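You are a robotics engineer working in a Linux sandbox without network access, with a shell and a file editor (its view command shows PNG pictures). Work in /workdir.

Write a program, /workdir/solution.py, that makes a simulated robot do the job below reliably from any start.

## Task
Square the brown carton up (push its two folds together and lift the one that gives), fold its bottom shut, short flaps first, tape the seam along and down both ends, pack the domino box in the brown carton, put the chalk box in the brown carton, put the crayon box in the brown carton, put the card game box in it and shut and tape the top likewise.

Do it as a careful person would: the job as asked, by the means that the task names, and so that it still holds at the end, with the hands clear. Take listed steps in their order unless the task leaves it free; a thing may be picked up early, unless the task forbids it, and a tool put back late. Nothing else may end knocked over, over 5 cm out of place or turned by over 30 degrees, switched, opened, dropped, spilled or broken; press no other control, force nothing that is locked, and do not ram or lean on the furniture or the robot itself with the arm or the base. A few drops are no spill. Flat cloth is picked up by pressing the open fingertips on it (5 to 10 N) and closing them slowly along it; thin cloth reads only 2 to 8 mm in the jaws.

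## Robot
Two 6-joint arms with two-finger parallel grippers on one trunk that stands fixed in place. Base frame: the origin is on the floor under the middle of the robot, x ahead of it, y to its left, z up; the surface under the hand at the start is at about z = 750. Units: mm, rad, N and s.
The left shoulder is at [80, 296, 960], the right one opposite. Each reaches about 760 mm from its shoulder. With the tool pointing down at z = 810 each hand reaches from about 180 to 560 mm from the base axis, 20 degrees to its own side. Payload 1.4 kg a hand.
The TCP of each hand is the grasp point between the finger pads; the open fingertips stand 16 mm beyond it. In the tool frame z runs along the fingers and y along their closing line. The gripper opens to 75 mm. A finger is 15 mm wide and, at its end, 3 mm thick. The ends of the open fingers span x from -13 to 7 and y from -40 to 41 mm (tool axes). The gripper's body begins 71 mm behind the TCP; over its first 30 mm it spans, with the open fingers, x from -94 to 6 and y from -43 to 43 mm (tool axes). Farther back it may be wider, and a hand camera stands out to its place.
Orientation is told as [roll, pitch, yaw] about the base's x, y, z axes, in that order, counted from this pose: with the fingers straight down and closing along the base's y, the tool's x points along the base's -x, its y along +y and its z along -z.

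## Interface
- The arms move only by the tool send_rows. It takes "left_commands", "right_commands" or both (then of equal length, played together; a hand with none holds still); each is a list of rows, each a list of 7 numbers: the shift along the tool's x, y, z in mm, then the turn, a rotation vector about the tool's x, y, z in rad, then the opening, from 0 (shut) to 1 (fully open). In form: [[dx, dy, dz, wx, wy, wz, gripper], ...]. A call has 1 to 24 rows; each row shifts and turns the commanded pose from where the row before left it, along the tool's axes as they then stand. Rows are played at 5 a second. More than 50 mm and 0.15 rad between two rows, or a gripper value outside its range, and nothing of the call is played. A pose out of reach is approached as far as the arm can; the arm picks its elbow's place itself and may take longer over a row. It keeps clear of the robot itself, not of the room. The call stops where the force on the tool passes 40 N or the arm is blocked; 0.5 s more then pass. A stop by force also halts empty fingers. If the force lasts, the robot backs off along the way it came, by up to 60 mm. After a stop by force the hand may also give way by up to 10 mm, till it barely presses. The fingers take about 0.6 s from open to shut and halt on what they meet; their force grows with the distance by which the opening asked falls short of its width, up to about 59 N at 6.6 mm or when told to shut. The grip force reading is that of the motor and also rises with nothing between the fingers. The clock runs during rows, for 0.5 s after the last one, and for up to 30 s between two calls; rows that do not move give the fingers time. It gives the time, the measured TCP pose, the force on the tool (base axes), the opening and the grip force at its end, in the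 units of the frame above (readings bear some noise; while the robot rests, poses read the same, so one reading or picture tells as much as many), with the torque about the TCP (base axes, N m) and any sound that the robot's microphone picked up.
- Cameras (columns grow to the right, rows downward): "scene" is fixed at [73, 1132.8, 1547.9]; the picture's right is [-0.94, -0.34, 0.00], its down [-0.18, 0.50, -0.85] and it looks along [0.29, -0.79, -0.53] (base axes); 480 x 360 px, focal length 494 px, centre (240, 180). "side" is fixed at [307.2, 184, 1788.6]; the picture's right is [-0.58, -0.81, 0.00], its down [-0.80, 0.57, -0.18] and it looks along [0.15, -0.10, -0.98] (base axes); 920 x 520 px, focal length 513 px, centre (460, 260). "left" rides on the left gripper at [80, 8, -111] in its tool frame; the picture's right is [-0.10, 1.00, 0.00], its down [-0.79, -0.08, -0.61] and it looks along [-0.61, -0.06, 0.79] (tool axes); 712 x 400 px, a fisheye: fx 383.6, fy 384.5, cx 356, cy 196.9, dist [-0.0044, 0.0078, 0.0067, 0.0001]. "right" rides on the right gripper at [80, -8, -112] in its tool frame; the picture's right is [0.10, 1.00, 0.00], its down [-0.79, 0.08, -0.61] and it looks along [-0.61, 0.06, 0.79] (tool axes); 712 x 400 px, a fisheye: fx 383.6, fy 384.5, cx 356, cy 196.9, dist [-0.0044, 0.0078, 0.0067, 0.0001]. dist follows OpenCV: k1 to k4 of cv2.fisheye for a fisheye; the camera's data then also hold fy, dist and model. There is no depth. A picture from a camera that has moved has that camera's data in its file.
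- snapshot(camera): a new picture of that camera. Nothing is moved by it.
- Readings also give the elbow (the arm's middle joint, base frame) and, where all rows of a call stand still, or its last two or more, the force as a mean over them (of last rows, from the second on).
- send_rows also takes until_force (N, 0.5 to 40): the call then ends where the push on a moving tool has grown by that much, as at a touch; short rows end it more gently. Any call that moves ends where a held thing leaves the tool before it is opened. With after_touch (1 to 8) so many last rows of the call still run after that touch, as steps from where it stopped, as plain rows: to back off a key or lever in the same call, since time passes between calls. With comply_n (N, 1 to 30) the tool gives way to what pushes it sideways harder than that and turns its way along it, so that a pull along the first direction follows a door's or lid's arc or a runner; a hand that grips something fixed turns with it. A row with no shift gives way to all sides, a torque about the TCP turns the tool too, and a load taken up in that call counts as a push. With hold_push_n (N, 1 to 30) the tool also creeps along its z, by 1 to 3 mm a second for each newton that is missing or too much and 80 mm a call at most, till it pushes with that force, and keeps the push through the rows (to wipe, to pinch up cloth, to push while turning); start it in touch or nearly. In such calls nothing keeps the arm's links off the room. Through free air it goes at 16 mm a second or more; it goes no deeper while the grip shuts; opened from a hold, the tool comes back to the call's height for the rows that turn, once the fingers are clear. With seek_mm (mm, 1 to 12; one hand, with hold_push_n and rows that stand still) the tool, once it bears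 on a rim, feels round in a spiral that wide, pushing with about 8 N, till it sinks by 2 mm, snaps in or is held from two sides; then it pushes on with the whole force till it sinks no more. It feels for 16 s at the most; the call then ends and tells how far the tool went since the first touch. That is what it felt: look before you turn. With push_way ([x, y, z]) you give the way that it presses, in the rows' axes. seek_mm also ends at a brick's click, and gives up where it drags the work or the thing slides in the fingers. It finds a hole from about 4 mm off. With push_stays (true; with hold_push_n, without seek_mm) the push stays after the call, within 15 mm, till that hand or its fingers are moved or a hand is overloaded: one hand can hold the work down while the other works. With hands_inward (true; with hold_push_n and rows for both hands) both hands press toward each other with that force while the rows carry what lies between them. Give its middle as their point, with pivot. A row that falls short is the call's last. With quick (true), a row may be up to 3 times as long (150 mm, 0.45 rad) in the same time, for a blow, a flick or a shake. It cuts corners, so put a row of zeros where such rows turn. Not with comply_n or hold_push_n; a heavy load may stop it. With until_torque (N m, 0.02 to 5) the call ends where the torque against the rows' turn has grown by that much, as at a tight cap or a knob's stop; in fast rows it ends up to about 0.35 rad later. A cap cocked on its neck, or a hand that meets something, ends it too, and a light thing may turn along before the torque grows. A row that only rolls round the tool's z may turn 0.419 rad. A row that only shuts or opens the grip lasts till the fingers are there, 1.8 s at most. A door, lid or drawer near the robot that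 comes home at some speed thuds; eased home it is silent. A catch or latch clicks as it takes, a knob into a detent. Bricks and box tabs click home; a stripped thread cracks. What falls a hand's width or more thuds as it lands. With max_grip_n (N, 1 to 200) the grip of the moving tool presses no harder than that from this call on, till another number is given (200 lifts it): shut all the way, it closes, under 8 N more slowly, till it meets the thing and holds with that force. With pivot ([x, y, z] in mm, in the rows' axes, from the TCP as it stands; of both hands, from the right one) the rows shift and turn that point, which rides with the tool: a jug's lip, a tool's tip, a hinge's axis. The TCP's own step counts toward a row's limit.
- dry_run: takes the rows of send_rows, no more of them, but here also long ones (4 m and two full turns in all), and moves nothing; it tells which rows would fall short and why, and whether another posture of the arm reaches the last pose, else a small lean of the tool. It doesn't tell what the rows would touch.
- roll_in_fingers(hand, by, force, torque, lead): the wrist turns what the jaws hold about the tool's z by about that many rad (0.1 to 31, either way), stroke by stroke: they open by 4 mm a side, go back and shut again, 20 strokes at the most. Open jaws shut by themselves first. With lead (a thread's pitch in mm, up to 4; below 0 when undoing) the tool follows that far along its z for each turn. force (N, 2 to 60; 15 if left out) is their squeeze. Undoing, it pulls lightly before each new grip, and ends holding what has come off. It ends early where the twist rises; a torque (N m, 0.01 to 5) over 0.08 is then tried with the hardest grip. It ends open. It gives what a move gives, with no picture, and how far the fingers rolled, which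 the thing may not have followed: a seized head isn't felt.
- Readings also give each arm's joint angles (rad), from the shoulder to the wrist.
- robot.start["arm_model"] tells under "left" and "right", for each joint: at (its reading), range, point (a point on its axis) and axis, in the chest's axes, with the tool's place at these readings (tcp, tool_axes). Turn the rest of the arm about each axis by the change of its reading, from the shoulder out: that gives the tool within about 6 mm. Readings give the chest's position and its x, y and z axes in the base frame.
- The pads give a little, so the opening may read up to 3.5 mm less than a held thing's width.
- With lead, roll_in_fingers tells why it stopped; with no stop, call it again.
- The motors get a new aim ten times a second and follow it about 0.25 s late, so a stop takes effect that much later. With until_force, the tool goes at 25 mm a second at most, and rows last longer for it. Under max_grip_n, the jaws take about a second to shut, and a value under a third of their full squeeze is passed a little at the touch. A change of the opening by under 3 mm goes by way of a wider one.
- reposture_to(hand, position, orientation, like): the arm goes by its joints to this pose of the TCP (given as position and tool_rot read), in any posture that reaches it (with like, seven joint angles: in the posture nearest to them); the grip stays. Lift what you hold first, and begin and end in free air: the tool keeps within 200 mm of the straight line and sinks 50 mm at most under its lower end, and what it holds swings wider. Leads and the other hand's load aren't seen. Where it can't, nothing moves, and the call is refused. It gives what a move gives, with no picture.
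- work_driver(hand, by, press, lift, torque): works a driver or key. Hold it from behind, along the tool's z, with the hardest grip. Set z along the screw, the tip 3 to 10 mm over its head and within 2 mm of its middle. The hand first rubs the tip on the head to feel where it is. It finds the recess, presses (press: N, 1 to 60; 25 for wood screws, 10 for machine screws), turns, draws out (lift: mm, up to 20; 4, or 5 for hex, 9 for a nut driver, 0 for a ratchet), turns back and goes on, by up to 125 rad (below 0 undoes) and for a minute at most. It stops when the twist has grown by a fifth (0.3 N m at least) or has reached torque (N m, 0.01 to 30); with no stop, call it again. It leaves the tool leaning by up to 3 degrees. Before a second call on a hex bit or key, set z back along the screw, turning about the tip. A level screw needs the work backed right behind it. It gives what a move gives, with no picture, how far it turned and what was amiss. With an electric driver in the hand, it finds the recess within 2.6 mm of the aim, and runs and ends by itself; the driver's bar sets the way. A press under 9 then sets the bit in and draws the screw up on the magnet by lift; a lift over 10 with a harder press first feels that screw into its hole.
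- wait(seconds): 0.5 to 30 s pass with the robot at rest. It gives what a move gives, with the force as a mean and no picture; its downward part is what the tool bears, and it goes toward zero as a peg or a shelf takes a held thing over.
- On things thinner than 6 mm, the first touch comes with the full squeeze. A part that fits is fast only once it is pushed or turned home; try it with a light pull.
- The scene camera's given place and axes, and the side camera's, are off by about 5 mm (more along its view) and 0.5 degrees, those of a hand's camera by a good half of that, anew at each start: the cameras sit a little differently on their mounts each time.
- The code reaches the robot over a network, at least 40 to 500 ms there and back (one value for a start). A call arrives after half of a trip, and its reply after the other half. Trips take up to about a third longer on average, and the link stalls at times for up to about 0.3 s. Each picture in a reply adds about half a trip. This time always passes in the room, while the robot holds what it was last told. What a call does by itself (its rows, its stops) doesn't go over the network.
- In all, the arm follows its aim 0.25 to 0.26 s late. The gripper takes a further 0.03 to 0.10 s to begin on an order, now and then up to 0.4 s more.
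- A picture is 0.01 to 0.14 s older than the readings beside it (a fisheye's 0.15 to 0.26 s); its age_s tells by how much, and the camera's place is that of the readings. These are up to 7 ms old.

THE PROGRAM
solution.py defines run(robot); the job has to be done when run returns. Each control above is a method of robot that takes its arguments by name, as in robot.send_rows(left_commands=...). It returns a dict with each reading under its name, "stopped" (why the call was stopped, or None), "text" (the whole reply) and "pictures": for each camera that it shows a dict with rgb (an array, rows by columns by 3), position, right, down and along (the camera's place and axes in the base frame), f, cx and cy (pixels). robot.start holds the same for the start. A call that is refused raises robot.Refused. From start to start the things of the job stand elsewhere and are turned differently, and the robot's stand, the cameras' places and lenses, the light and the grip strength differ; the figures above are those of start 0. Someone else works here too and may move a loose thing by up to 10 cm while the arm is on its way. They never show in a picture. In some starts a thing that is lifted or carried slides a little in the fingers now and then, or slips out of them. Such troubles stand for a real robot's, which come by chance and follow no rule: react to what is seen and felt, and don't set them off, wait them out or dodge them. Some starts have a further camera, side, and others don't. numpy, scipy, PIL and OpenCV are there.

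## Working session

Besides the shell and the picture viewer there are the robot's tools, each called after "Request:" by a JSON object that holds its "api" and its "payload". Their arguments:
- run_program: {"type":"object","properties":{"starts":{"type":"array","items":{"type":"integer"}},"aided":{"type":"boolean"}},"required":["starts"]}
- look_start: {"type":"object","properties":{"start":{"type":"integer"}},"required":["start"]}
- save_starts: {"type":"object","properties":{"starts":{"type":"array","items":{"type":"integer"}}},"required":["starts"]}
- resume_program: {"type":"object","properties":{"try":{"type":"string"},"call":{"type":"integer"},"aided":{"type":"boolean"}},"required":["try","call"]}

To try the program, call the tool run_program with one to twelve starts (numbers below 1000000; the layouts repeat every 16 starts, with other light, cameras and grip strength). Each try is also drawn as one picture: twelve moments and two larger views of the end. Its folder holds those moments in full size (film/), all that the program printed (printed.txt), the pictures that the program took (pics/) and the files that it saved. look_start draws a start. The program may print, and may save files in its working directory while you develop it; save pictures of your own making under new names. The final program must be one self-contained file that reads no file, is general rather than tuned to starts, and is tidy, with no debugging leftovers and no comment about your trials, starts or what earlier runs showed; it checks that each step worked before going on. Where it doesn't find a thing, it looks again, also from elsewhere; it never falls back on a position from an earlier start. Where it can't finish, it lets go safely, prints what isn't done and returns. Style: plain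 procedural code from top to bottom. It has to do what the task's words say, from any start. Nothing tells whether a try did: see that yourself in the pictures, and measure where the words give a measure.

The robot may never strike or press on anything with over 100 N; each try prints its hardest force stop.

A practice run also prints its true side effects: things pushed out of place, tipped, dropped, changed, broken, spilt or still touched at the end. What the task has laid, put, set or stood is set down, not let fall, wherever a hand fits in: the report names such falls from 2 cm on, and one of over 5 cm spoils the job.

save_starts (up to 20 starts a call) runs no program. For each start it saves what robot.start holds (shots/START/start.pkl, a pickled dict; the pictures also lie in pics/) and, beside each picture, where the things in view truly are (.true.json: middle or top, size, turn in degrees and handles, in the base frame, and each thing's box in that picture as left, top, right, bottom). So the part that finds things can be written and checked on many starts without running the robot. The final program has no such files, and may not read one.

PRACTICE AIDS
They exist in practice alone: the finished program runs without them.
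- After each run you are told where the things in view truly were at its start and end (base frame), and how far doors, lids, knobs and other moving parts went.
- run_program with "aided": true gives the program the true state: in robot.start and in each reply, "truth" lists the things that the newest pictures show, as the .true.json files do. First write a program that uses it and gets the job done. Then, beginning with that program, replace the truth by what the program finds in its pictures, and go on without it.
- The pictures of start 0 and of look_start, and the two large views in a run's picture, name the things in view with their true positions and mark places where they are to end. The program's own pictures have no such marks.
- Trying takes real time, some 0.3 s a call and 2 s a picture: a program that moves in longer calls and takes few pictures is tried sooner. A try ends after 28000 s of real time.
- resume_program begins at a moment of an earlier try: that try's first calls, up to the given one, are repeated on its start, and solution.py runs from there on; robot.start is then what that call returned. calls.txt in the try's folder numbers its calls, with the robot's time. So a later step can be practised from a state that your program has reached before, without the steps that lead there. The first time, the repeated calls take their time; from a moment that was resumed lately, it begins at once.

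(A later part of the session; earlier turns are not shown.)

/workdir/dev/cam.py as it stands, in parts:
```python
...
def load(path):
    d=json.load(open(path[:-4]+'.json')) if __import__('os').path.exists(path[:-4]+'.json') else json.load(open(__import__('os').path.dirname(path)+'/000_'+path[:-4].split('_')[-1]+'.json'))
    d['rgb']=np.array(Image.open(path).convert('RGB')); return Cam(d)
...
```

```bash
cd /workdir; sed -n 1,430p src/c_steps.py
```

```text
# ---------------------------------------------------------------- loose boxes

def outline(centre, yaw, size, spacing=15.):
    xs = np.linspace(-size[0] / 2, size[0] / 2, int(size[0] / spacing) + 2)
    ys = np.linspace(-size[1] / 2, size[1] / 2, int(size[1] / spacing) + 2)
    return flat(centre) + np.array([(x, y, 0) for x in xs for y in ys]) @ about_z(yaw).T


def gap(points, area):
    """How far the nearest of the points lies outside a rectangle (centre, yaw, size)."""
    centre, yaw, size = area
    beyond = np.abs((points - centre) @ about_z(yaw))[..., :2] - np.array(size[:2]) / 2
    return (np.linalg.norm(np.maximum(beyond, 0), axis=-1) + np.minimum(beyond.max(axis=-1), 0)).min(axis=-1)


def on_board(points):
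    centre, yaw = world['board']
    return (np.array(BOARD_SIZE) / 2 - np.abs((points - centre) @ about_z(yaw))[..., :2]).min(axis=(-1, -2))


def box_areas(but=None):
    return [(*world['boxes'][name], BOXES[name]) for name in world['boxes'] if name != but]


def gun_areas(hub, yaw):
    turn = about_z(yaw)
    return [(hub, yaw, (112, 112)), (hub + turn @ vec(80, -42, 0), yaw - 25, (95, 55)),
            (hub + turn @ vec(-115, -25, 0), yaw, (135, 30))]


def work_areas():
    """Where the carton is tipped and turned."""
    spot = world['spot']
    return [(spot, 90, (236, 268)), (spot, 122, (240, 180)), (spot, TAPING_HEADING, (240, 180)),
            (spot + vec(0, -235, 0), 0, (150, 70))]


def box_tool(yaw, pitch=0., tilt=0.):
    """Tool axes over a box, with the camera toward yaw and lowered by pitch."""
    return about_z(yaw) @ about_x(tilt) @ about_y(pitch) @ np.diag([1., -1., -1.])


def box_grip(name, centre, yaw, pitch, tilt, along):
    return (flat(centre) + heading(yaw) * along + UP * (BOARD_TOP + max(BOXES[name][2], 28) - 1),
            box_tool(yaw, pitch, tilt), min(1., (BOXES[name][1] + 26) / 75), ZERO)


def hand_room(aim, bulk, but, beam_gap=12.):
    """Free room round a hand that is down on the board."""
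    tips = aim[0] + block((-26, -aim[2] * 37.5 - 6, 0), (7, aim[2] * 37.5 + 6, 0)) @ aim[1].T
    hand = aim[0] + HAND_OUTLINE @ aim[1].T
    return min([gap(tips, area) for area in box_areas(but) + gun_areas(*world['gun'])]
               + [distance_to_block(hand, *bulk).min() - 12, distance_to_block(hand, *left_fence()).min() - 12,
                  (distance_to_block(hand, *BEAM) - np.where(HAND_OUTLINE[:, 0] < -40, 22, 2)).min() - beam_gap,
                  distance_to_block(tips, *BEAM).min() - 8 - beam_gap])


def choose_grip(name, centre, yaw, packing, hands, bulk):
    """The cost, hand and attitude (yaw, pitch, tilt) of the best grip on a box, or None."""
    along, wanted = grip_style(name, packing)
    choices = []
    for hand in hands:
        for way in (yaw, yaw + 180):
            for pitch, tilt in sorted(((pitch, tilt) for pitch in (-8, 0, 8, 14, 20) for tilt in (0, 6, -6, 12, -12)),
                                      key=lambda angles: abs(angles[0] - wanted) + 2 * abs(angles[1])):
                aim = box_grip(name, centre, way, pitch, tilt, along)
                if margin(hand, aim) > 0.12 and hand_room(aim, bulk, name) > 0:
                    cost = abs(pitch - wanted) + 2 * abs(tilt) + np.linalg.norm(flat(centre - ARM_BASE[hand])) / 10
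                    choices.append((cost - 10 * min(margin(hand, aim), 0.4), hand, (way, pitch, tilt)))
                    break
    return min(choices, default=None)


def grip_style(name, packing):
    """How far from its middle a box is held, and the hand's pitch.

    To be packed it is held by one end, so that the other hangs lower and is set down first.
    """
    return (BOXES[name][0] / 2 - 15, PACKING[name][2]) if packing else (0., 0)


def hover(hand, aim, height):
    return within_reach(hand, shifted(aim, UP * height))


def approach(hand, aim, height):
    make_way(hand, aim[0])
    swing(**{hand: hover(hand, aim, height + 30)})
    move(rest=1, **{hand: [hover(hand, aim, height)]})


def lift_away(hand):
    move(step=40, **{hand: [hover(hand, arms['aim'][hand], 80)]})


def drag_box(name):
    """Push a box that cannot be gripped where it lies to a place where it can."""
    centre, yaw = world['boxes'][name]
    points = outline(centre, yaw, BOXES[name])
    others = box_areas(name) + gun_areas(*world['gun']) + [world['bulk'][:3]]
    choices = []
    for hand, skew, ahead, clearance in product(HANDS, range(0, 360, 15), (True, False), (15, 4, -10)):
        way = heading(yaw + skew)
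        tool, edge = (box_tool(yaw + skew, 12), 7) if ahead else (box_tool(yaw + skew + 180, -8), -13)
        behind = flat(centre) + way * (((points - centre) @ way).min() - clearance) + UP * (BOARD_TOP + 10)
        start = within_reach(hand, fingertip(behind, tool, 0.35, edge=edge))
        if margin(hand, start) < 0.1 or start[1][2, 2] > -0.6 or hand_room(start, world['bulk'], name, 0) < 0:
            continue
        for travel in (35, 55, 80, 110, 150):
            end = within_reach(hand, fingertip(behind + way * (travel + clearance), tool, 0.35, edge=edge))
            room = min([gap(points + way * travel * k, area) for area in others for k in (0.5, 1)]
                       + [on_board(points + way * travel) + 10, hand_room(end, world['bulk'], name, 0) + 10])
            if margin(hand, end) > 0.1 and room > 0:
                cost = travel + 2 * abs(wrapped(skew, 90)) - 5 * min(room, 15) - 6 * clearance
                choices.append((cost, len(choices), hand, start, end, centre + way * travel * 0.85))
    for _, _, hand, start, end, goal in sorted(choices):
        if choose_grip(name, goal, yaw, True, HANDS, world['bulk']):
            approach(hand, start, 70)
            move(step=12, **{hand: [start]})
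            move(step=12, rest=1, **{hand: [end]})
            world['boxes'][name] = goal, yaw
            lift_away(hand)
            withdraw(hand)
            return
    raise Trouble(f'the {name} is out of reach')


def pick_box(name, packing, hands=HANDS):
    """Grip a box and lift it; gives the hand and its pitch."""
    along = grip_style(name, packing)[0]
    for _ in range(6):
        find_box(name)
        choice = (choose_grip(name, *world['boxes'][name], packing, hands, world['bulk'])
                  or choose_grip(name, *world['boxes'][name], packing, HANDS, world['bulk']))
        if choice is None:
            drag_box(name)
            continue
        _, hand, (way, pitch, tilt) = choice
        expected = world['boxes'][name][0]
        approach(hand, box_grip(name, expected, way, pitch, tilt, along), 100)
        if see_box(name, hand) and np.linalg.norm(world['boxes'][name][0] - expected) < 30:
            centre, yaw = world['boxes'][name]
            way += wrapped(yaw - way, 180)
            aim = box_grip(name, centre, way, pitch, tilt, along)
            if margin(hand, aim) > 0 and hand_room(aim, world['bulk'], name) > -10:
                above = hover(hand, aim, 40)
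                move(**{hand: [above]})
                move(step=15, rest=1, **{hand: [shifted(aim, flat(settle(hand, above)))]})
                settle(hand, aim, 4.)
                set_jaws(hand, 0., BOX_GRIP)
                move(step=20, **{hand: [hover(hand, (*aim[:2], 0., ZERO), 55)]})
                if holds_box(name, hand):
                    arms['held'][hand] = (box_corners(name, centre, way) - aim[0]) @ aim[1]
                    return hand, pitch
                move(step=15, **{hand: [(*aim[:2], 0., ZERO)]} if jaw_width(hand) > 5 else {hand: [above]})
                set_jaws(hand, 1.)
        lift_away(hand)
        withdraw(hand)
    raise Trouble(f'the {name} could not be gripped')


def holds_box(name, hand):
    return -6 < jaw_width(hand) - BOXES[name][1] < 4


def parking_place(name, hand, pitch, areas):
    """The cost, centre and yaw of a free place outside the areas from which a box can later be packed."""
    start = world['boxes'][name][0]
    hub, gun_yaw = world['gun']
    solid = box_areas(name) + gun_areas(hub, gun_yaw)
    standing = world['spot'], 90, (LENGTH + 20, WIDTH + 20), BOARD_TOP + 175
    centres = outline(*world['board'], BOARD_SIZE, 15.)
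    choices = []
    for yaw in range(0, 180, 15):
        points = centres[:, None] + outline(ZERO, yaw, BOXES[name], 25.)
        cost = (np.linalg.norm(centres - flat(start), axis=1) + 40 * np.maximum(0, 5 - on_board(points))
                - 40 * np.minimum(np.min([gap(points, area) for area in solid], axis=0), 20)
                - 20 * np.minimum(np.min([gap(points, area) for area in areas], axis=0), 15)
                - 3 * np.minimum(gap(points, (hub - heading(gun_yaw) * 50, gun_yaw, (220, 110))), 50))
        choices += [(cost[k], tuple(centres[k]), yaw) for k in range(len(centres))
                    if np.linalg.norm(flat(centres[k] - ARM_BASE[hand])) < 530]
    for cost, centre, yaw in sorted(choices)[:1500]:
        for way in (yaw, yaw - 180):
            aim = box_grip(name, vec(*centre), way, pitch, 0, 0)
            if margin(hand, aim) > 0.2 and hand_room(aim, world['bulk'], name) > 0 and choose_grip(
                    name, vec(*centre), way, True, HANDS, standing):
                return cost, vec(*centre), way
    return np.inf, start, world['boxes'][name][1]


def move_box_clear(name, areas):
    hand = min(HANDS, key=lambda hand: parking_place(name, hand, 0, areas)[0])
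    hand, pitch = pick_box(name, False, [hand])
    _, centre, yaw = parking_place(name, hand, pitch, areas)
    aim = box_grip(name, centre, yaw, pitch, 0, 0)
    holding = (*aim[:2], 0., ZERO)
    approach(hand, holding, 60)
    move(step=15, rest=1, **{hand: [shifted(holding, flat(settle(hand, hover(hand, holding, 60))) - UP * 2)]})
    set_jaws(hand, aim[2])
    arms['held'][hand] = []
    world['boxes'][name] = centre, yaw
    lift_away(hand)
    withdraw(hand)


def clear_areas(areas, also_taken=()):
    for name in list(world['boxes']):
        if min(gap(outline(*world['boxes'][name], BOXES[name]), area) for area in areas) < 0:
            move_box_clear(name, areas + list(also_taken))


# ---------------------------------------------------------------- squaring up

def flat_area(centre, yaw, room=0.):
    """The flat carton, from the middle of the long wall that it lies on."""
    return centre - heading(yaw + 90) * 70, yaw, (241 + 2 * room, 340 + 2 * room)


def fold_areas(centre, yaw):
    """Where the fingers come down beside the flat carton's two folds."""
    turn = about_z(yaw)
    return [(centre + turn @ vec(0, 130, 0), yaw, (70, 60)), (centre + turn @ vec(45, 190, 0), yaw, (110, 80)),
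            (centre + turn @ vec(20, -262, 0), yaw, (90, 44))]


def swept_areas(goal, goal_yaw):
    """Where the flat carton and the fingers pass on its way to a goal."""
    start, start_yaw, _ = world['tube']
    places = [(start + (goal - start) * share, start_yaw + (goal_yaw - start_yaw) * share) for share in (0, 0.5, 1)]
    return ([flat_area(*place, 12) for place in places[1:]]
            + [(centre + about_z(yaw) @ vec(8, side * 190 - 70, 0), yaw, (60, 44)) for centre, yaw in places for side in (1, -1)])


def squaring_place():
    """The nearest place on the board where both arms have room and can push hard on the folds."""
    centre, yaw, _ = world['tube']
    board = world['board'][0]
    nearest = max(385., board[0] - 75)
    goal = vec(np.clip(centre[0], nearest, nearest + 20), np.clip(centre[1], -25, min(105., board[1] + 85)), 0)
    return (centre, yaw) if np.linalg.norm(goal - centre) < 22 and abs(yaw) < 7 else (goal, 0.)


def at_folds(centre, yaw, out=0., up=2., push=0., press=0.):
    """Upright shut fingers of both hands at the flat carton's two folds."""
    across = heading(yaw + 90)
    return {hand: within_reach(hand, fingertip(flat(centre) + across * (SIDE[hand] * (173 + out) - 70) + UP * (BOARD_TOP + up),
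                                               box_tool(yaw + 180), 0., -across * SIDE[hand] * push - UP * press), -across)
            for hand in HANDS}


def hover_both(station, height):
    return {hand: hover(hand, aim, height) for hand, aim in station.items()}


def slide_flat_carton(goal, goal_yaw):
    """Take the flat carton lightly between its folds and draw it over the board."""
    for _ in range(3):
        expected, yaw, _ = world['tube']
        swing(**hover_both(at_folds(expected, yaw, 18), 110))
        see_tube()
        if np.linalg.norm(world['tube'][0] - expected) < 25:
            break
    centre, yaw, _ = world['tube']
    move_both([at_folds(centre, yaw, 18, up) for up in (50, 17)], step=25)
    move_both([at_folds(centre, yaw, 18, -4)], step=3.5)
    move_both([at_folds(centre, yaw, push=3, press=1.5), at_folds(centre, yaw, push=7, press=1)], step=6, rest=1)
    move_both([at_folds(centre + (goal - centre) * share, yaw + (goal_yaw - yaw) * share, up=5, push=7)
               for share in np.linspace(0, 1, 5)], step=10, rest=2)
    move_both([at_folds(goal, goal_yaw, up=4), at_folds(goal, goal_yaw, 14, 10)], step=12)
    move_both([hover_both(at_folds(goal, goal_yaw, 18), 90)])
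    world['tube'] = goal, goal_yaw, 0.
    withdraw(*HANDS)
    see_tube()


def corner_offset(angle):
    """From the right-hand fold on the board to the corner that rises, in the lying carton's axes."""
    return vec(0, -140 * cos(radians(angle)), 140 * sin(radians(angle)))


def at_left_fold(turn, point, force=ZERO, lean=48.):
    tool = turn @ about_x(-lean) @ np.diag([-1., 1., -1.])
    return within_reach('left', fingertip(point, tool, 0., turn @ force), -turn[:, 1])


def at_right_fold(turn, point, force=ZERO, risen=0.):
    tool = turn @ axes(vec(0.05 + 0.35 * risen, 0.09, -1), vec(-1, 0, 0))
    return within_reach('right', fingertip(point, tool, 0., turn @ force), -turn[:, 1])


def left_fold():
    centre, yaw, _ = world['tube']
    return about_z(yaw), flat(centre) + UP * BOARD_TOP + heading(yaw + 90) * 100


def felt(hand, point, way):
    """The point, moved along a way to where the hand's fingers are."""
    return point + way * ((tip_position(hand) - point) @ way)


def open_tube(lean):
    """Push the two folds together and lift the right one, which gives, until the walls stand."""
    turn, fold = left_fold()
    across = turn[:, 1]

    def left(point, force=ZERO):
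        return at_left_fold(turn, point, force, lean)

    for _ in range(3):
        expected = fold
        swing(left=left(fold + across * 18 + UP * 110), right=at_right_fold(turn, fold - across * 358 + UP * 110))
        see_tube()
        turn, fold = left_fold()
        across = turn[:, 1]
        if np.linalg.norm(fold - expected) < 25:
            break
    corner = fold + turn @ (corner_offset(world['tube'][2]) - vec(0, 200, 0)) * vec(1, 1, 0)
    move(step=25, left=[left(fold + across * 18 + UP * z) for z in (50, 17)],
         right=[at_right_fold(turn, corner - across * 18 + UP * z) for z in (50, 17)])
    move(step=3.5, left=[left(fold + across * 18 - UP * 5)], right=[at_right_fold(turn, corner - across * 18 - UP * 4)])
    move(step=6, rest=1, left=[left(fold + UP * 2, vec(0, -4, -2.5))], right=[at_right_fold(turn, corner + UP * 2, vec(0, 4, -1.5))])
    fold, corner = felt('left', fold, across), felt('right', corner, across)
    if abs((fold - corner) @ across - 342) > 16:
        move(left=[hover('left', left(fold + across * 18), 60)], right=[hover('right', at_right_fold(turn, corner - across * 18), 60)])
        return

    def raise_corner(stations, step):
        lefts, rights = [], []
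        for angle, push in stations:
            way = unit(vec(0, 200, 0) - corner_offset(angle))
            lefts.append(left(fold + UP * 2, vec(0, -push * way[1], -2)))
            rights.append(at_right_fold(turn, corner + across * 140 + turn @ corner_offset(angle) + UP * (3 - angle / 8),
                                        way * push, min(1., angle / 70)))
        move(step=step, rest=1, left=lefts, right=rights)

    try:
        raise_corner(((0, 12),), 14)
        raise_corner(((4, 22), (5, 33), (5, 33), (7, 33), (9, 33), (9, 33), (15, 24), (22, 17), (30, 12), (42, 9)), 15)
        opened = np.linalg.norm(tip_position('left') - tip_position('right')) < 331
        if not opened:
            raise_corner(((22, 12), (3, 8)), 14)
    except Stopped:
        opened = False
    if not opened:
        move(left=[left(fold + across * 18 + UP * 5)], right=[at_right_fold(turn, corner - across * 18 + UP * 5)])
        move(**{hand: [hover(hand, arms['aim'][hand], 60)] for hand in HANDS})
        return
    raise_corner(((60, 6), (78, 5), (95, 4.5)), 14)
    fold = felt('left', fold, across)
    move(step=16, rest=1, left=[left(fold + UP * 2, vec(0, 0, -2))],
         right=[at_right_fold(turn, fold + turn @ corner_offset(angle) - UP * 8 - across * (200 + back), ZERO, 1.)
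                for angle, back in ((70, 0), (50, 5), (35, 15), (20, 30))])
    move(left=[left(fold + across * 20 + UP * 40), left(fold + across * 45 + UP * 90)], right=[hover('right', arms['aim']['right'], 70)])
    world['tube'] = fold - across * 100, world['tube'][1], 45.
    world['bulk'] = fold - across * 160, world['tube'][1], (242, 320), BOARD_TOP + 110


def set_creases(most):
    """Fold the walls well past square, so that they stay square when they spring back."""
    turn, fold = left_fold()
    across, sprung = turn[:, 1], world['tube'][2]
    tool = turn @ axes(vec(0.25, 0.58, -1), vec(-1, 0, 0))

    def hook(angle, force=ZERO, up=0., back=0.):
        lead = fold + turn @ corner_offset(angle) + UP * (7 + up) + across * (36 - 200 - back)
        return within_reach('right', fingertip(lead - tool[:, 1] * 21.5, tool, 40 / 75, turn @ force), -tool[:, 1])

    def prop(out, up, force=ZERO):
        return at_left_fold(turn, fold + across * out + UP * up, force, 40.)

    swing(left=prop(45, 100), right=hook(sprung, up=65, back=15))
    move(left=[prop(20, 50), prop(14, 17)], right=[hook(sprung, up=45, back=15), hook(sprung, up=25, back=15)])
    move(step=4, left=[prop(10, -3)], right=[hook(sprung, up=3, back=15)])
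    move(step=12, rest=1, left=[prop(2, 2, vec(0, 0, -2))], right=[hook(sprung, up=3)])
    move(step=12, rest=1, left=[prop(0, 2, vec(0, -3, -2))],
         right=[hook(angle, vec(0, 2, 0), 2) for angle in np.arange(sprung + 12, 75, 15)]
         + [hook(max(80, sprung), vec(0, 3, -1)), hook(95, vec(0, 3, -6))])
    fold = felt('left', fold, across) - across * 2
    move(step=20, rest=1, left=[prop(90, 75)], right=[hook(95, vec(0, 2, -6))])
    move(step=12, rest=1, right=[hook(angle, vec(0, 1.5, -6)) for angle in np.linspace(100, most, 4)])
    dwell(CREASE_TIME)
    move(step=12, rest=1, right=[hook(angle, -UP * push) for angle, push in ((120, 5), (112, 4), (95, 3))]
         + [hook(85, up=8, back=12), hook(75, up=30, back=25)])
    move(right=[hover('right', arms['aim']['right'], 50)])
    world['tube'] = fold - across * 100, world['tube'][1], 85.
    world['bulk'] = *world['tube'][:2], (242, 215), BOARD_TOP + 145


def place_flat_carton():
    """Make room for the work and bring the flat carton to where it can be squared."""
    for _ in range(3):
        centre, yaw, _ = world['tube']
        goal, goal_yaw = squaring_place()
        swept = swept_areas(goal, goal_yaw) if goal is not centre else []
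        clear_areas(work_areas() + fold_areas(goal, goal_yaw) + swept, [flat_area(centre, yaw)])
        if not swept:
            break
        slide_flat_carton(goal, goal_yaw)


def square_up():
    leans, overs = [48, 48, 53, 44, 50, 46], [135, 142, 146]
    while world['tube'][2] < (80 if len(overs) > 1 else 74):
        if not leans or not overs:
            raise Trouble('the carton does not stay square')
        if world['tube'][2] < 15:
            place_flat_carton()
            open_tube(leans.pop(0))
        else:
            set_creases(overs.pop(0))
        withdraw(*HANDS)
        see_tube()


# ---------------------------------------------------------------- turning the carton over

def pointing_in(hand):
    """Tool axes of a hand that points at the carton from its own side."""
    return leaning(heading(-92 * SIDE[hand]), 60) @ about_z(-60 * SIDE[hand])


def clamp_aim(hand, centre, turn, force=0., out=0.):
    """A hand on its short wall: the right on two fingers that turn with the carton, the left on one point."""
    outward = turn[:, 1] * SIDE[hand]
    point = centre + outward * (LENGTH / 2 + 1 + out)
    if hand == 'left':
        return fingertip(point, pointing_in(hand), 0., -outward * force)
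    forward = turn @ about_y(32)[:, 0]
    tool = axes(forward * sin(radians(32)) - outward * cos(radians(32)), -forward - outward)
    return fingertip(point, tool, 62 / 75, -outward * force, 4.)
```

```bash
cd /workdir; sed -n 431,840p src/c_steps.py
```

```text
def tip_over(centre, way, low, high):
    """Clamp the carton between its short walls, lift it, tip it a quarter forward and set it down.

    low and high are its extent from the centre: (ahead, up).
    """
    rise = max(0., BOARD_TOP + 88 - centre[2])
    centre, goal, yaw = centre + UP * rise, world['spot'] + vec(rise, 0, 0), way - 90
    corners = block((low[0], -LENGTH / 2, low[1] - rise), (high[0], LENGTH / 2, high[1] - rise))

    def clamps(middle, turn, force=0., out=0.):
        return {hand: clamp_aim(hand, middle, turn, force, out) for hand in HANDS}

    while abs(yaw) > 4 and margin('right', clamps(centre, about_z(yaw), out=38)['right']) < 0.08:
        yaw *= 0.8
    turn = about_z(yaw)
    swing(**hover_both(clamps(centre, turn, out=38), 50))
    move_both([clamps(centre, turn, out=20)])
    move_both([clamps(centre, turn, 1.), clamps(centre, turn, CLAMP_FORCE)], step=6, rest=1)
    stations = []
    for share in np.linspace(0, 1, 11):
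        turn = about_z(yaw * (1 - share) ** 2) @ about_y(90 * share)
        middle = flat(centre + (goal - centre) * share) + UP * (BOARD_TOP + 26 - (corners @ turn[2]).min())
        stations.append(clamps(middle, turn, CLAMP_FORCE))
    move_both(stations, step=22, rest=1)
    middle = middle - UP * 28
    move_both([clamps(middle, turn, CLAMP_FORCE), clamps(middle, turn, 1.)], step=6, rest=1)
    move_both([hover_both(clamps(middle, turn, out=15), 8), hover_both(clamps(middle, turn, out=35), 45)], step=12)
    world['carton'] = world['spot'], 90.
    world['bulk'] = world['spot'] + vec(high[1] + low[1], 0, 0) / 2, 0, (high[1] - low[1], LENGTH), BOARD_TOP + high[0] - low[0]
    withdraw(*HANDS)


def stand_bottom_up():
    centre, yaw, angle = world['tube']
    middle = flat(centre) + UP * (BOARD_TOP + 2) + about_z(yaw) @ corner_offset(angle) / 2
    tip_over(middle, yaw + 90, (-121, -72), (121, 72))
    see_carton(BOTTOM_UP_Z)


def turn_crosswise(level):
    """Push at two opposite corners until the short walls face the arms again."""
    centre, start = world['carton']

    def corners(share, out=0., up=0.):
        way = start + (90 - start) * share
        middle = centre + (world['spot'] - centre) * share + UP * (level + up)
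        return {hand: fingertip(middle + SIDE[hand] * (heading(way) * (LENGTH / 2 + 1 + out) + heading(way - 90) * 48 * np.sign(start - 90)),
                                pointing_in(hand)) for hand in HANDS}

    swing(**corners(0, 45, 60))
    move_both([corners(0, 25)])
    move_both([corners(share) for share in np.linspace(0, 1, 7)], step=10, rest=1)
    move_both([corners(1, 20), corners(1, 35, 60)], step=20)
    world['carton'] = world['spot'], 90.
    world['bulk'] = *world['carton'], (LENGTH, WIDTH), level + 53
    withdraw(*HANDS)


def turn_upright():
    repeat(turn_crosswise, BOTTOM_UP_Z, lambda: abs(world['carton'][1] - 90) < 12, 'the carton does not turn')
    centre, way = world['carton']
    tip_over(flat(centre) + UP * BOTTOM_UP_Z, way, (-73, -121), (73, 53))
    see_carton_on_side()
    centre, way = world['carton']
    tip_over(flat(centre) - heading(way - 90) * 22 + UP * (BOARD_TOP + 73), way, (-99, -73), (75, 73))
    see_carton(UPRIGHT_Z)


# ---------------------------------------------------------------- flaps

def carton_axes(level):
    """The middle of the upper rim, the way along the seam toward the near end, and the way across it."""
    centre, way = world['carton']
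    return flat(centre) + UP * (level + HEIGHT / 2), heading(way), heading(way - 90)


def on_flap(hinge, inward, angle, tool, force=0., off=0.):
    """Shut fingers on the outside of a flap that is folded in by an angle."""
    c, s = cos(radians(angle)), sin(radians(angle))
    normal = UP * s - inward * c
    return fingertip(hinge + (UP * c + inward * s) * 55 + normal * (2 + off), tool, 0., -normal * force,
                     np.interp(angle, [30, 80], [-10, 4]))


def fold_short_flaps(level):
    """Fold both in against each other and hold them well past level, so that they stay down."""
    rim, along, _ = carton_axes(level)
    pointing = {'left': heading(180 + max(90., bearing(along))), 'right': heading(min(90., bearing(along)))}

    def press(angle, force=0., off=0.):
        lean = np.interp(angle, [0, 45, 90, 125], [55, 45, 33, 28])
        return {hand: on_flap(rim + along * SIDE[hand] * LENGTH / 2, -along * SIDE[hand], angle,
                              leaning(pointing[hand], lean), force, off) for hand in HANDS}

    swing(**{hand: hover(hand, aim, 45) for hand, aim in press(0, off=45).items()})
    move_both([press(0, off=30)])
    move_both([press(0, off=5), press(20, 2), press(45, 4)], step=12, rest=1)
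    move_both([press(70, 5), press(90, 5), press(110, 5), press(125, 4), press(136, 4)], step=12, rest=1)
    dwell(CREASE_TIME)
    move_both([press(110), press(90), press(70), press(45, off=5), press(20, off=40)], step=18)
    withdraw(*HANDS)


def turn_for_taping(level):
    """Take the carton by a standing long flap and swing it round so that the gun can run along its seam."""
    def grip(centre, way, up, opening):
        point = flat(centre) + UP * (level + HEIGHT / 2 + 48 + up) + heading(way - 90) * WIDTH / 2 + heading(way) * 30
        return point, leaning(-heading(way), 45), opening, ZERO

    centre, way = world['carton']
    goal = world['spot']
    swing(left=grip(centre, way, 75, 0.8))
    move(step=20, rest=1, left=[grip(centre, way, 0, 0.8)])
    set_jaws('left', 0., 200)
    move(step=15, turn=0.1, rest=2, left=[grip(centre + (goal - centre) * k, way + (TAPING_HEADING - way) * k, 3 * (k < 1), 0.)
                                          for k in np.linspace(0, 1, 9)])
    set_jaws('left', 0.6)
    move(left=[grip(goal, TAPING_HEADING, 75, 0.6)])
    world['carton'] = goal, TAPING_HEADING
    world['bulk'] = *world['carton'], (LENGTH, WIDTH), level + 121
    withdraw('left')


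def fold_long_flaps(level):
    """Fold both shut and hold them a while; they spring back about halfway."""
    rim, _, across = carton_axes(level)
    pointing = {'left': heading(265), 'right': across}

    def press(angle, force=0., off=0.):
        lean = np.interp(angle, [0, 90], [54, 50])
        return {hand: on_flap(rim + UP * 3.5 + across * SIDE[hand] * WIDTH / 2, -across * SIDE[hand], angle,
                              leaning(pointing[hand], lean), force, off) for hand in HANDS}

    swing(**{hand: hover(hand, aim, 50) for hand, aim in press(0, off=50).items()})
    move_both([press(0, off=30)])
    for angle, force in ((5, 2), (20, 6), (35, 8), (50, 9), (65, 10), (80, 10), (92, 11)):
        move_both([press(angle, force)], step=10, rest=1)
    dwell(CREASE_TIME)
    move_both([press(70, 2), press(50, off=5), press(35, off=25)], step=15)
    world['bulk'] = *world['carton'], (LENGTH, WIDTH), rim[2] + 50
    withdraw(*HANDS)


def repeat(step, level, done, complaint):
    for _ in range(3):
        step(level)
        see_carton(level)
        if done():
            return
    raise Trouble(complaint)


def fold_flaps(level):
    repeat(fold_short_flaps, level, lambda: min(world['short']) > 72, 'the short flaps do not stay folded')
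    repeat(turn_for_taping, level, lambda: abs(world['carton'][1] - TAPING_HEADING) < 6
           and np.linalg.norm(world['carton'][0] - world['spot']) < 18, 'the carton does not turn')
    repeat(fold_long_flaps, level, lambda: min(world['long']) > 38, 'the long flaps do not stay folded')


# ---------------------------------------------------------------- tape gun

def gun_grip(second):
    """The hand's place in the gun's axes: camera toward the handle's end, or, for taping, toward the roller."""
    if second:
        return GUN_HANDLE, axes(vec(sin(radians(15)), 0, -cos(radians(15))), vec(1, 0, 0))
    return GUN_HANDLE - vec(10, 0, 0), axes(vec(sin(radians(12)), 0, -cos(radians(12))), vec(-1, 0, 0))


def gun_aim(roller, gun, second=True, opening=0., force=ZERO):
    place, tool = gun_grip(second)
    return roller + gun @ place, gun @ tool, opening, force


def lying_gun_aim(hub, yaw, second, opening=0.):
    return gun_aim(flat(hub) + UP * GUN_LYING_Z - about_z(yaw) @ GUN_HUB, about_z(yaw), second, opening)


def roller_position():
    position, tool = pose('right')
    place, grip = gun_grip(True)
    return position - tool @ grip.T @ place


def holds_gun():
    return 15 < jaw_width('right') < 30


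def bear_gun(second):
    place, tool = gun_grip(second)
    arms['load']['right'] = 3.7, tool.T @ (vec(-115, 55, 0) - place), tool.T @ -place
    arms['held']['right'] = (GUN_OUTLINE - place) @ tool


def grip_gun(second):
    """Look at the lying gun from above, grip its handle and lift it a little."""
    for _ in range(4):
        expected = world['gun'][0]
        approach('right', lying_gun_aim(*world['gun'], False, 1.), 120)
        if not see_gun():
            lift_away('right')
            find_gun()
        elif np.linalg.norm(world['gun'][0] - expected) < 30:
            aim = lying_gun_aim(*world['gun'], second, 0.75)
            if margin('right', aim) < 0:
                return False
            swing(right=backed(aim, 90))
            move(right=[backed(aim, 45)])
            move(step=15, rest=2, right=[shifted(aim, flat(settle('right', backed(aim, 45))) - UP * 2)])
            set_jaws('right', 0., 200)
            if holds_gun():
                bear_gun(second)
                move(step=15, rest=1, right=[shifted(lying_gun_aim(*world['gun'], second), UP * 45)])
                return True
            set_jaws('right', 0.75)
            move(right=[backed(aim, 90)])
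    raise Trouble('the tape gun could not be gripped')


def lay_gun(hub, yaw, second):
    aim = lying_gun_aim(hub, yaw, second)
    move(step=20, turn=0.1, right=[shifted(aim, UP * 45)])
    move(step=8, rest=1, right=[shifted(aim, flat(settle('right', shifted(aim, UP * 45))))])
    arms['load']['right'], arms['held']['right'] = None, []
    set_jaws('right', 0.)
    set_jaws('right', 0.75)
    move(right=[backed(arms['aim']['right'], 100)])
    world['gun'] = hub, yaw


def regrip_place():
    """A free place near the gun where it lies so turned that the hand can take it either way round."""
    hub, yaw = world['gun']
    taken = box_areas() + work_areas()
    choices = []
    for shift in outline(ZERO, 0, (200, 100), 20.):
        for turned in range(int(yaw), int(yaw) + 100, 5):
            if on_board((hub + shift)[None]) > 42 and min(
                    margin('right', lying_gun_aim(hub + shift, turned, second)) for second in (False, True)) > 0.2:
                points = np.vstack([outline(*area, 25.) for area in gun_areas(hub + shift, turned)])
                room = min(gap(points, area) for area in taken)
                choices.append((np.linalg.norm(shift) / 10 + (turned - yaw) / 3 - 2 * min(room, 25), tuple(hub + shift), turned))
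    _, place, turned = min(choices)
    return vec(*place), turned


def take_gun():
    for _ in range(3):
        if margin('right', lying_gun_aim(*world['gun'], True)) > 0.05 and grip_gun(True):
            move(step=25, right=[shifted(arms['aim']['right'], UP * 90)])
            return
        grip_gun(False)
        lay_gun(*regrip_place(), False)
    raise Trouble('the tape gun could not be taken for taping')


def put_gun_down():
    swing(right=shifted(lying_gun_aim(*world['gun'], True), UP * 110))
    lay_gun(*world['gun'], True)
    lift_away('right')
    withdraw('right')


def put_gun_back():
    grip_gun(False)
    lay_gun(*world['gun home'], False)
    lift_away('right')
    withdraw('right')


# ---------------------------------------------------------------- taping

def seam_aim(level, spot, height, pitch, push=0., press=0., offset=ZERO):
    """The roller at a spot along the seam and a height over it, pushing along the seam and pressing down."""
    rim, along, _ = carton_axes(level)
    c, s = cos(radians(pitch)), sin(radians(pitch))
    nose, back = -along * c - UP * s, UP * c - along * s
    return gun_aim(rim + along * spot + UP * (5.3 + height) + offset, np.column_stack([nose, back, np.cross(nose, back)]),
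                   force=along * push - UP * press)


def astride_seam(level, up=0., force=ZERO):
    rim, along, _ = carton_axes(level)
    return fingertip(rim + along * 70 + UP * (5.2 + up), leaning(-along, 38), 0.9, force, 7.)


def beside_seam(level, up=0., force=ZERO):
    rim, along, across = carton_axes(level)
    return fingertip(rim + across * 53 + UP * (5.2 + up), leaning(about_z(-45) @ -along, 47) @ about_z(-50), 0., force, 7.)


def run_tape(level):
    """Roll one strip up the far end, along the seam and down the near end, and cut it."""
    ready = seam_aim(level, -150, 75, 80)
    move(rest=1, right=[ready])
    error = see_roller(level)
    rim, along, across = carton_axes(level)
    lane, lead = -error, ZERO

    def roll(step, *stations, **hold):
        nonlocal lead
        move(step=step, rest=1, right=[seam_aim(level, *station, offset=lane + lead) for station in stations], **hold)
        lead = across * np.clip((lead - 0.7 * (roller_position() - rim - lane)) @ across, -15, 15)

    firm, against = [astride_seam(level, 0, -UP * 17)], [astride_seam(level, 0, -UP * 18 - along * 4)]
    swing(left=astride_seam(level, 75))
    move(step=10, rest=1, left=[astride_seam(level, 30)] + firm)
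    roll(25, (-145, -52, 80))
    roll(10, (-122, -52, 80))
    roll(8, (-116, -52, 80, 6), left=against)
    lane = lane + along * np.clip((roller_position() - rim - lane) @ along + 115, -12, 12)
    roll(6, (-116, -25, 80, 6, -1))
    roll(6, (-116, 0, 80, 6, -1))
    roll(8, (-118, 4, 80, 1), (-120, 42, 78), left=firm)
    roll(8, (-106, 42, 76, 1))
    landing = -104 + max(0., -96 - (roller_position() - rim - lane) @ along)
    roll(6, (landing, 18, 76, 1))
    roll(6, (landing + 5, 12.5, 76, 1, 7))
    roll(6, (-68, 12.5, 76, 2, 7))
    firm, against = [beside_seam(level, 0, -UP * 15)], [beside_seam(level, 0, -UP * 18 + along * 4)]
    move(step=15, left=[astride_seam(level, 22)])
    move(step=15, rest=1, left=[beside_seam(level, 25)] + firm)
    for spot, pitch in ((-35, 66), (-5, 57), (20, 51), (45, 47), (70, 45), (92, 44)):
        roll(8, (spot, 12.5, pitch, 2, 7))
    roll(8, (98, 18, 44), (130, 24, 44), (130, -8, 42))
    roll(6, (116, -8, 38, -7), left=against)
    roll(6, (116, -30, 38, -7, 1))
    roll(6, (116, -52, 38, -7, 1))
    roll(6, (116, -52, 52, -3))
    roll(10, (142, -50, 52), left=firm)
    roll(20, (135, 50, 52))
    move(step=20, left=[beside_seam(level, 20), backed(beside_seam(level, 20), 90)])
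    move(right=[seam_aim(level, 0, 75, 60), ready])
    withdraw('left')


def tape_seam(level):
    take_gun()
    swing(right=seam_aim(level, -160, 75, 80))
    run_tape(level)
    see_carton(level)
    put_gun_down()


# ---------------------------------------------------------------- packing

def slot_aims(hand, slot, floor):
    """The way of a held box from above the open carton down to its slot, as deep as the hand's camera clears the flaps."""
    rim, along, across = carton_axes(UPRIGHT_Z)
    way = bearing(-across)

    def at(share, z, aside):
        tool = box_tool(way, 0, -12 * share * slot / 58)
        return within_reach(hand, (flat(rim) + along * slot * share - across * aside + UP * z, tool, 0., ZERO))

    underside = arms['held'][hand][np.argsort(arms['held'][hand][:, 2])[4:]]
    centred = -underside[:, 0].mean()
    low = max(BOARD_TOP + 62, BOARD_TOP + 6 + floor - (underside @ at(1, 820, 40)[1][2]).min())
    return [at(0.2, z, centred) for z in (1012, 975, 935)] + [at(0.2, 888, 40), at(0.3, 852, 40), at(1, 846, 39), at(1, low, 39)]


def pack_box(name):
    slot, floor, _ = PACKING[name]
    hand, _ = pick_box(name, True)
    lift_away(hand)
    make_way(hand, world['carton'][0])
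    swing(**{hand: slot_aims(hand, slot, floor)[0]})
    aims = slot_aims(hand, slot, floor)
    offset = flat(settle(hand, aims[0]))
    move(step=15, **{hand: [shifted(aim, offset) for aim in aims[1:4]]})
    offset = flat(settle(hand, aims[3]))
    move(step=10, rest=1, **{hand: [shifted(aim, offset) for aim in aims[4:]]})
    offset = flat(settle(hand, aims[-1], 4.))
    opening = (BOXES[name][1] + 10) / 75
    set_jaws(hand, opening)
    arms['held'][hand] = []
    move(step=20, **{hand: [(*shifted(aim, offset)[:2], opening, ZERO) for aim in aims[-2::-1]]})
    del world['boxes'][name]
    withdraw(hand)
    see_carton(UPRIGHT_Z)


def pack():
    for name in BOXES:
        pack_box(name)


# ---------------------------------------------------------------- the job

def prepare():
    survey()
    board, yaw = world['board']
    world['spot'] = vec(max(405., board[0] - 95), min(15., board[1] + 85), 0)
    world['gun home'] = world['gun']


def begin(robot):
    arms.update(robot=robot, reply=robot.start, heard='', astray=set(), sent={}, aim={}, load={hand: None for hand in HANDS},
                held={hand: [] for hand in HANDS})
    for hand in HANDS:
        accept_pose(hand, min(1., jaw_width(hand) / 75))
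    world.update(boxes={}, carton=None, bulk=NOTHING, board=None)


STEPS = [prepare, square_up, stand_bottom_up, lambda: fold_flaps(BOTTOM_UP_Z), lambda: tape_seam(BOTTOM_UP_Z), turn_upright,
         pack, lambda: fold_flaps(UPRIGHT_Z), lambda: tape_seam(UPRIGHT_Z), put_gun_back]
```

```bash
cd /workdir; cat dev/lk.py dev/cam.py dev/lay.py; sed -n 1,60p dev/lib.py | grep -n -A14 "def true_gun"; grep -n -A25 "def cpose" dev/steps.py; ls runs | tail -30; python -c "
import pickle
L=pickle.load(open('runs/049_start16/looks.pkl','rb'))
for i,l in enumerate(L): print(i,l['tag'],l['n'],list(l['pics']))
print(L[0]['pics']['left'].keys(), L[0]['pics']['scene'].keys())
"
```

```text
import sys,pickle,numpy as np,cv2
# lk.py RUN           list ; lk.py RUN scale i:cam[:x0,y0,x1,y1] ...
L=pickle.load(open(f'/workdir/runs/{sys.argv[1]}/looks.pkl','rb'))
if len(sys.argv)==2: print([(i,l['tag'],l['n']) for i,l in enumerate(L)]); sys.exit()
S=float(sys.argv[2]); ims=[]
for a in sys.argv[3:]:
    a=a.split(':'); im=L[int(a[0])]['pics'][a[1]]['rgb'][...,::-1]
    if len(a)>2: x0,y0,x1,y1=map(int,a[2].split(',')); im=im[y0:y1,x0:x1]
    im=cv2.resize(im,None,fx=S,fy=S,interpolation=cv2.INTER_CUBIC); cv2.putText(im,':'.join(a[:2]),(4,16),0,0.6,(0,255,255),1); ims.append(im)
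w=max(i.shape[1] for i in ims); h=max(i.shape[0] for i in ims); n=max(1,min(len(ims),1500//w)); O=np.zeros((h*((len(ims)+n-1)//n),w*n,3),np.uint8)
for k,i in enumerate(ims): O[k//n*h:k//n*h+i.shape[0],k%n*w:k%n*w+i.shape[1]]=i
cv2.imwrite('/workdir/v/a.png',O)
from kin import *
import cv2, json
from PIL import Image
class Cam:
    def __init__(s,d):
        s.p=np.array(d['position'],float); M=np.column_stack([d['right'],d['down'],d['along']]).astype(float)
        u,_,v=np.linalg.svd(M); s.R=u@v
        s.f=d['f']; s.fy=d.get('fy',d['f']); s.c=V(d['cx'],d['cy']); s.k=np.array(d['dist']) if d.get('model')=='fisheye' else None
        s.rgb=d.get('rgb')
    def proj(s,P):
        Q=(np.atleast_2d(P)-s.p)@s.R
        if s.k is None: xy=Q[:,:2]/Q[:,2:3]
        else:
            r=np.hypot(Q[:,0],Q[:,1])+1e-9; t=np.arctan2(r,Q[:,2]); t2=t*t
            xy=Q[:,:2]*(t*(1+t2*(s.k[0]+t2*(s.k[1]+t2*(s.k[2]+t2*s.k[3]))))/r)[:,None]
        return xy*[s.f,s.fy]+s.c-0.5
    def ray(s,uv):
        xy=(np.atleast_2d(uv)+0.5-s.c)/[s.f,s.fy]
        if s.k is None: d=np.column_stack([xy,np.ones(len(xy))])
        else:
            r=np.hypot(*xy.T)+1e-9; t=r.copy()
            for _ in range(8):
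                t2=t*t; t=r/(1+t2*(s.k[0]+t2*(s.k[1]+t2*(s.k[2]+t2*s.k[3]))))
            d=np.column_stack([xy*(np.sin(t)/r)[:,None],np.cos(t)])
        d=d@s.R.T
        return d/np.linalg.norm(d,axis=1,keepdims=True)
    def hit(s,uv,z):
        d=s.ray(uv); return s.p+d*((z-s.p[2])/d[:,2])[:,None]
def load(path):
    d=json.load(open(path[:-4]+'.json')) if __import__('os').path.exists(path[:-4]+'.json') else json.load(open(__import__('os').path.dirname(path)+'/000_'+path[:-4].split('_')[-1]+'.json'))
    d['rgb']=np.array(Image.open(path).convert('RGB')); return Cam(d)
def box_edges(c,size,yaw):
    R=Rz(radians(yaw)); P=np.array([[x,y,z] for x in(-.5,.5) for y in(-.5,.5) for z in(-.5,.5)])*size@R.T+c
    return [(P[i],P[j]) for i in range(8) for j in range(i) if bin(i^j).count('1')==1]
def draw(img,cam,edges,col=(255,0,255),S=1):
    for a,b in edges:
        uv=(cam.proj(np.linspace(a,b,20))+0.5)*S-0.5
        if np.abs(uv).max()<5000: cv2.polylines(img,[np.round(uv*16).astype(np.int32)],False,col,1,cv2.LINE_AA,4)
def ortho(cam,z,x0,x1,y0,y1,res=1.0):
    xs=np.arange(x1,x0,-res); ys=np.arange(y1,y0,-res)
    X,Y=np.meshgrid(xs,ys,indexing='ij'); uv=cam.proj(np.column_stack([X.ravel(),Y.ravel(),np.full(X.size,z)])).reshape(*X.shape,2).astype(np.float32)
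    return cv2.remap(cam.rgb,uv[...,0],uv[...,1],cv2.INTER_CUBIC)
from kin import *
import json,glob,pickle
def truth(s):
    T={}
    for f in glob.glob(f'/workdir/shots/{s}/pics/*.true.json'):
        for t in json.load(open(f))['things']: T[t['name']]=t
    return T
SZ={'domino box':(115,46,36),'chalk box':(85,45,30),'crayon box':(95,50,28),'card game box':(82,54,24)}
BOARD=[(480,96),(390,-90),(490,10),(440,10),(390,110),(390,10),(490,60),(390,-90),(390,10),(390,10),(440,10),(490,60),(390,-90),(390,-40),(390,-40),(390,-40)]
if __name__=='__main__':
  import cv2
  W=np.full((4*330,4*470,3),255,np.uint8)
  for s in range(16):
    T=truth(s); st=pickle.load(open(f'/workdir/shots/{s}/start.pkl','rb'))
    px=lambda p:(int(235+(s%4)*470-p[1]*.42),int(330*(s//4)+335-p[0]*.42))
    def rect(c,size,yaw,col):
        P=[px(V(*c[:2],0)+Rz(radians(yaw))@V(a*size[0]/2,b*size[1]/2,0)) for a,b in((1,1),(1,-1),(-1,-1),(-1,1))]
        cv2.polylines(W,[np.array(P)],True,col,2)
    B={'centre':BOARD[s],'yaw':-90}; rect(B['centre'],(880,400),B['yaw'],(0,0,0))
    t=T.get('brown carton inside',{'yaw':-90,'top':(BOARD[s][0]-45,BOARD[s][1]+70,0)}); Rc=Rz(radians(t['yaw']+90)); c=np.array(t['top'])+Rc@V(45,-70,0); rect(c,(241,340),t['yaw']+90,(30,100,160))
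    for n,col in zip(SZ,((0,0,255),(0,160,0),(0,200,230),(255,0,0))):
        if n in T: rect(T[n]['centre'],SZ[n],T[n]['yaw'],col)
    g=([v for k,v in T.items() if 'tape gun' in k]+[None])[0]
    if g: rect(g['centre'],(300,110),g['yaw'],(0,120,255))
    for h in BASE: cv2.circle(W,px(BASE[h]),4,(0,0,0),-1); cv2.ellipse(W,px(BASE[h]),(int(485*.42),)*2,0,180,360,(200,200,200))
    cv2.drawMarker(W,px((390,0)),(255,0,255))
    cv2.putText(W,f"{s} {'side' if 'side' in st['pictures'] else ''}",((s%4)*470+5,330*(s//4)+25),0,0.7,(0,0,0),2)
    print(s,'side' in st['pictures'],np.round(st['pictures']['scene']['position']),g and (g['name'],g['yaw'],np.round(np.array(g['centre'][:2])-BOARD[s])),[k for k in T if not k.startswith('brown') and k not in SZ and 'gun' not in k and 'board' not in k])
  cv2.imwrite('/workdir/v/a.png',W)
77:def cpose(b):
78-    """true centre and axes (bottom->top, right->left, front->back) of the carton"""
79-    T=b.T(); g=lambda n:np.array(T['brown carton '+n]['centre']) if 'brown carton '+n in T else None
80-    P=[];Q=[]; w=[T['brown carton '+k]['now'] for k in('left wall','right wall') if 'brown carton '+k in T]+[180-T['brown carton back wall']['now'] for _ in[0] if 'brown carton back wall' in T]
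81-    if not w: return None
82-    th=radians(w[0]); e=V(0,-cos(th),sin(th))
83-    M={'left wall':V(0,101.7,0),'right wall':V(0,-101.7,0),'back wall':e*70+UP*1.7}
84-    for k,p in list(M.items())+[('front wall',-e*70-UP*1.7)]:
85-        if k in M and g(k) is not None: P.append(p);Q.append(g(k))
86-        for end,s in(('bottom',-1),('top',1)):
87-            n=k[:-4]+end+' flap'
88-            if g(n) is not None:
89-                a=radians(T['brown carton '+n]['now']); nrm={'l':-np.cross(V(1,0,0),-e),'r':np.cross(V(1,0,0),-e),'b':-UP,'f':UP}[k[0]]
90-                P.append(p+V(s*((47 if k[0] in 'lr' else 50.5)+35.5*cos(a)),0,0)+nrm*35.5*sin(a));Q.append(g(n))
91-    if 'brown carton' in T: P.append(-e*70-UP*1.7);Q.append(np.array(T['brown carton']['centre']))
92-    P=np.array(P);Q=np.array(Q)
93-    if len(P)<3: return None
94-    R=Rot.align_vectors(Q-Q.mean(0),P-P.mean(0))[0].as_matrix()
95-    return Q.mean(0)-R@P.mean(0),R,w[0]
96-def crep(b,c=None,R=None):
97-    o=cpose(b)
98-    if o is None: print('     carton ?'); return
99-    s=f'     carton {o[0].round(0)} th {o[2]:.0f}'
100-    s+=f' err {(o[0]-c).round(0)} {np.degrees(Rot.from_matrix(o[1]@R.T).as_rotvec()).round(0)}' if c is not None else f' top {o[1][:,0].round(2)} long {degrees(atan2(o[1][1,1],o[1][0,1])):.0f}'
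101-    T=b.T(); g=lambda n:(f"{T['brown carton '+n]['now']:.0f}" if 'brown carton '+n in T else '?')
102-    print(s,'bot',*[g(k+' bottom flap') for k in('left','right','front','back')],'top',*[g(k+' top flap') for k in('left','right','front','back')],flush=True)
040_start9
041_start0
041_start14
041_start7
041_start9
042_start9
043_start9
044_start11
044_start14
044_start15
044_start16
044_start23
044_start25
045_start14
046_start14
047_start14
048_start11
048_start14
048_start15
048_start16
048_start23
048_start25
049_start11
049_start14
049_start15
049_start16
049_start23
049_start25
050_start14
051_start14
0 survey 5 ['left', 'right', 'scene', 'side']
1 box chalk box 9 ['left']
2 box crayon box 24 ['left']
3 box card game box 38 ['right']
4 tube 57 ['left', 'right', 'scene']
5 tube 67 ['left', 'right', 'scene']
6 tube 71 ['left', 'right', 'scene']
7 tube 83 ['left', 'right', 'scene']
8 tube 97 ['left', 'right', 'scene']
9 carton 880.0 107 ['left', 'right', 'scene']
10 carton 880.0 117 ['left', 'right', 'scene']
11 carton 880.0 127 ['left', 'right', 'scene']
12 carton 880.0 142 ['left', 'right', 'scene']
13 gun 145 ['right']
14 gun 160 ['right']
15 roller 880.0 173 ['left', 'scene']
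16 carton 880.0 206 ['left', 'right', 'scene']
17 carton 880.0 224 ['left', 'right', 'scene']
18 side 234 ['left', 'right', 'scene']
19 carton 811.3 244 ['left', 'right', 'scene']
20 box domino box 247 ['left']
21 carton 811.3 267 ['left', 'right', 'scene']
22 box chalk box 270 ['left']
23 carton 811.3 287 ['left', 'right', 'scene']
24 box crayon box 290 ['left']
25 carton 811.3 309 ['left', 'right', 'scene']
26 box card game box 312 ['right']
27 carton 811.3 334 ['left', 'right', 'scene']
28 carton 811.3 344 ['left', 'right', 'scene']
29 carton 811.3 354 ['left', 'right', 'scene']
30 carton 811.3 369 ['left', 'right', 'scene']
31 gun 372 ['right']
32 roller 811.3 386 ['left', 'scene']
33 carton 811.3 419 ['left', 'right', 'scene']
34 gun 434 ['right']
dict_keys(['position', 'right', 'down', 'along', 'f', 'cx', 'cy', 'fy', 'dist', 'model', 'age_s', 'rgb']) dict_keys(['position', 'right', 'down', 'along', 'f', 'cx', 'cy', 'age_s', 'rgb'])
```

```bash
cd /workdir; python dev/lk.py 049_start16 1 0:left 0:right 0:scene 8:left 8:right 8:scene; cp v/a.png v/b.png; python dev/lk.py 049_start16 1 9:left 9:right 12:left 12:right 16:left 16:right
```

```text
(no output)
```

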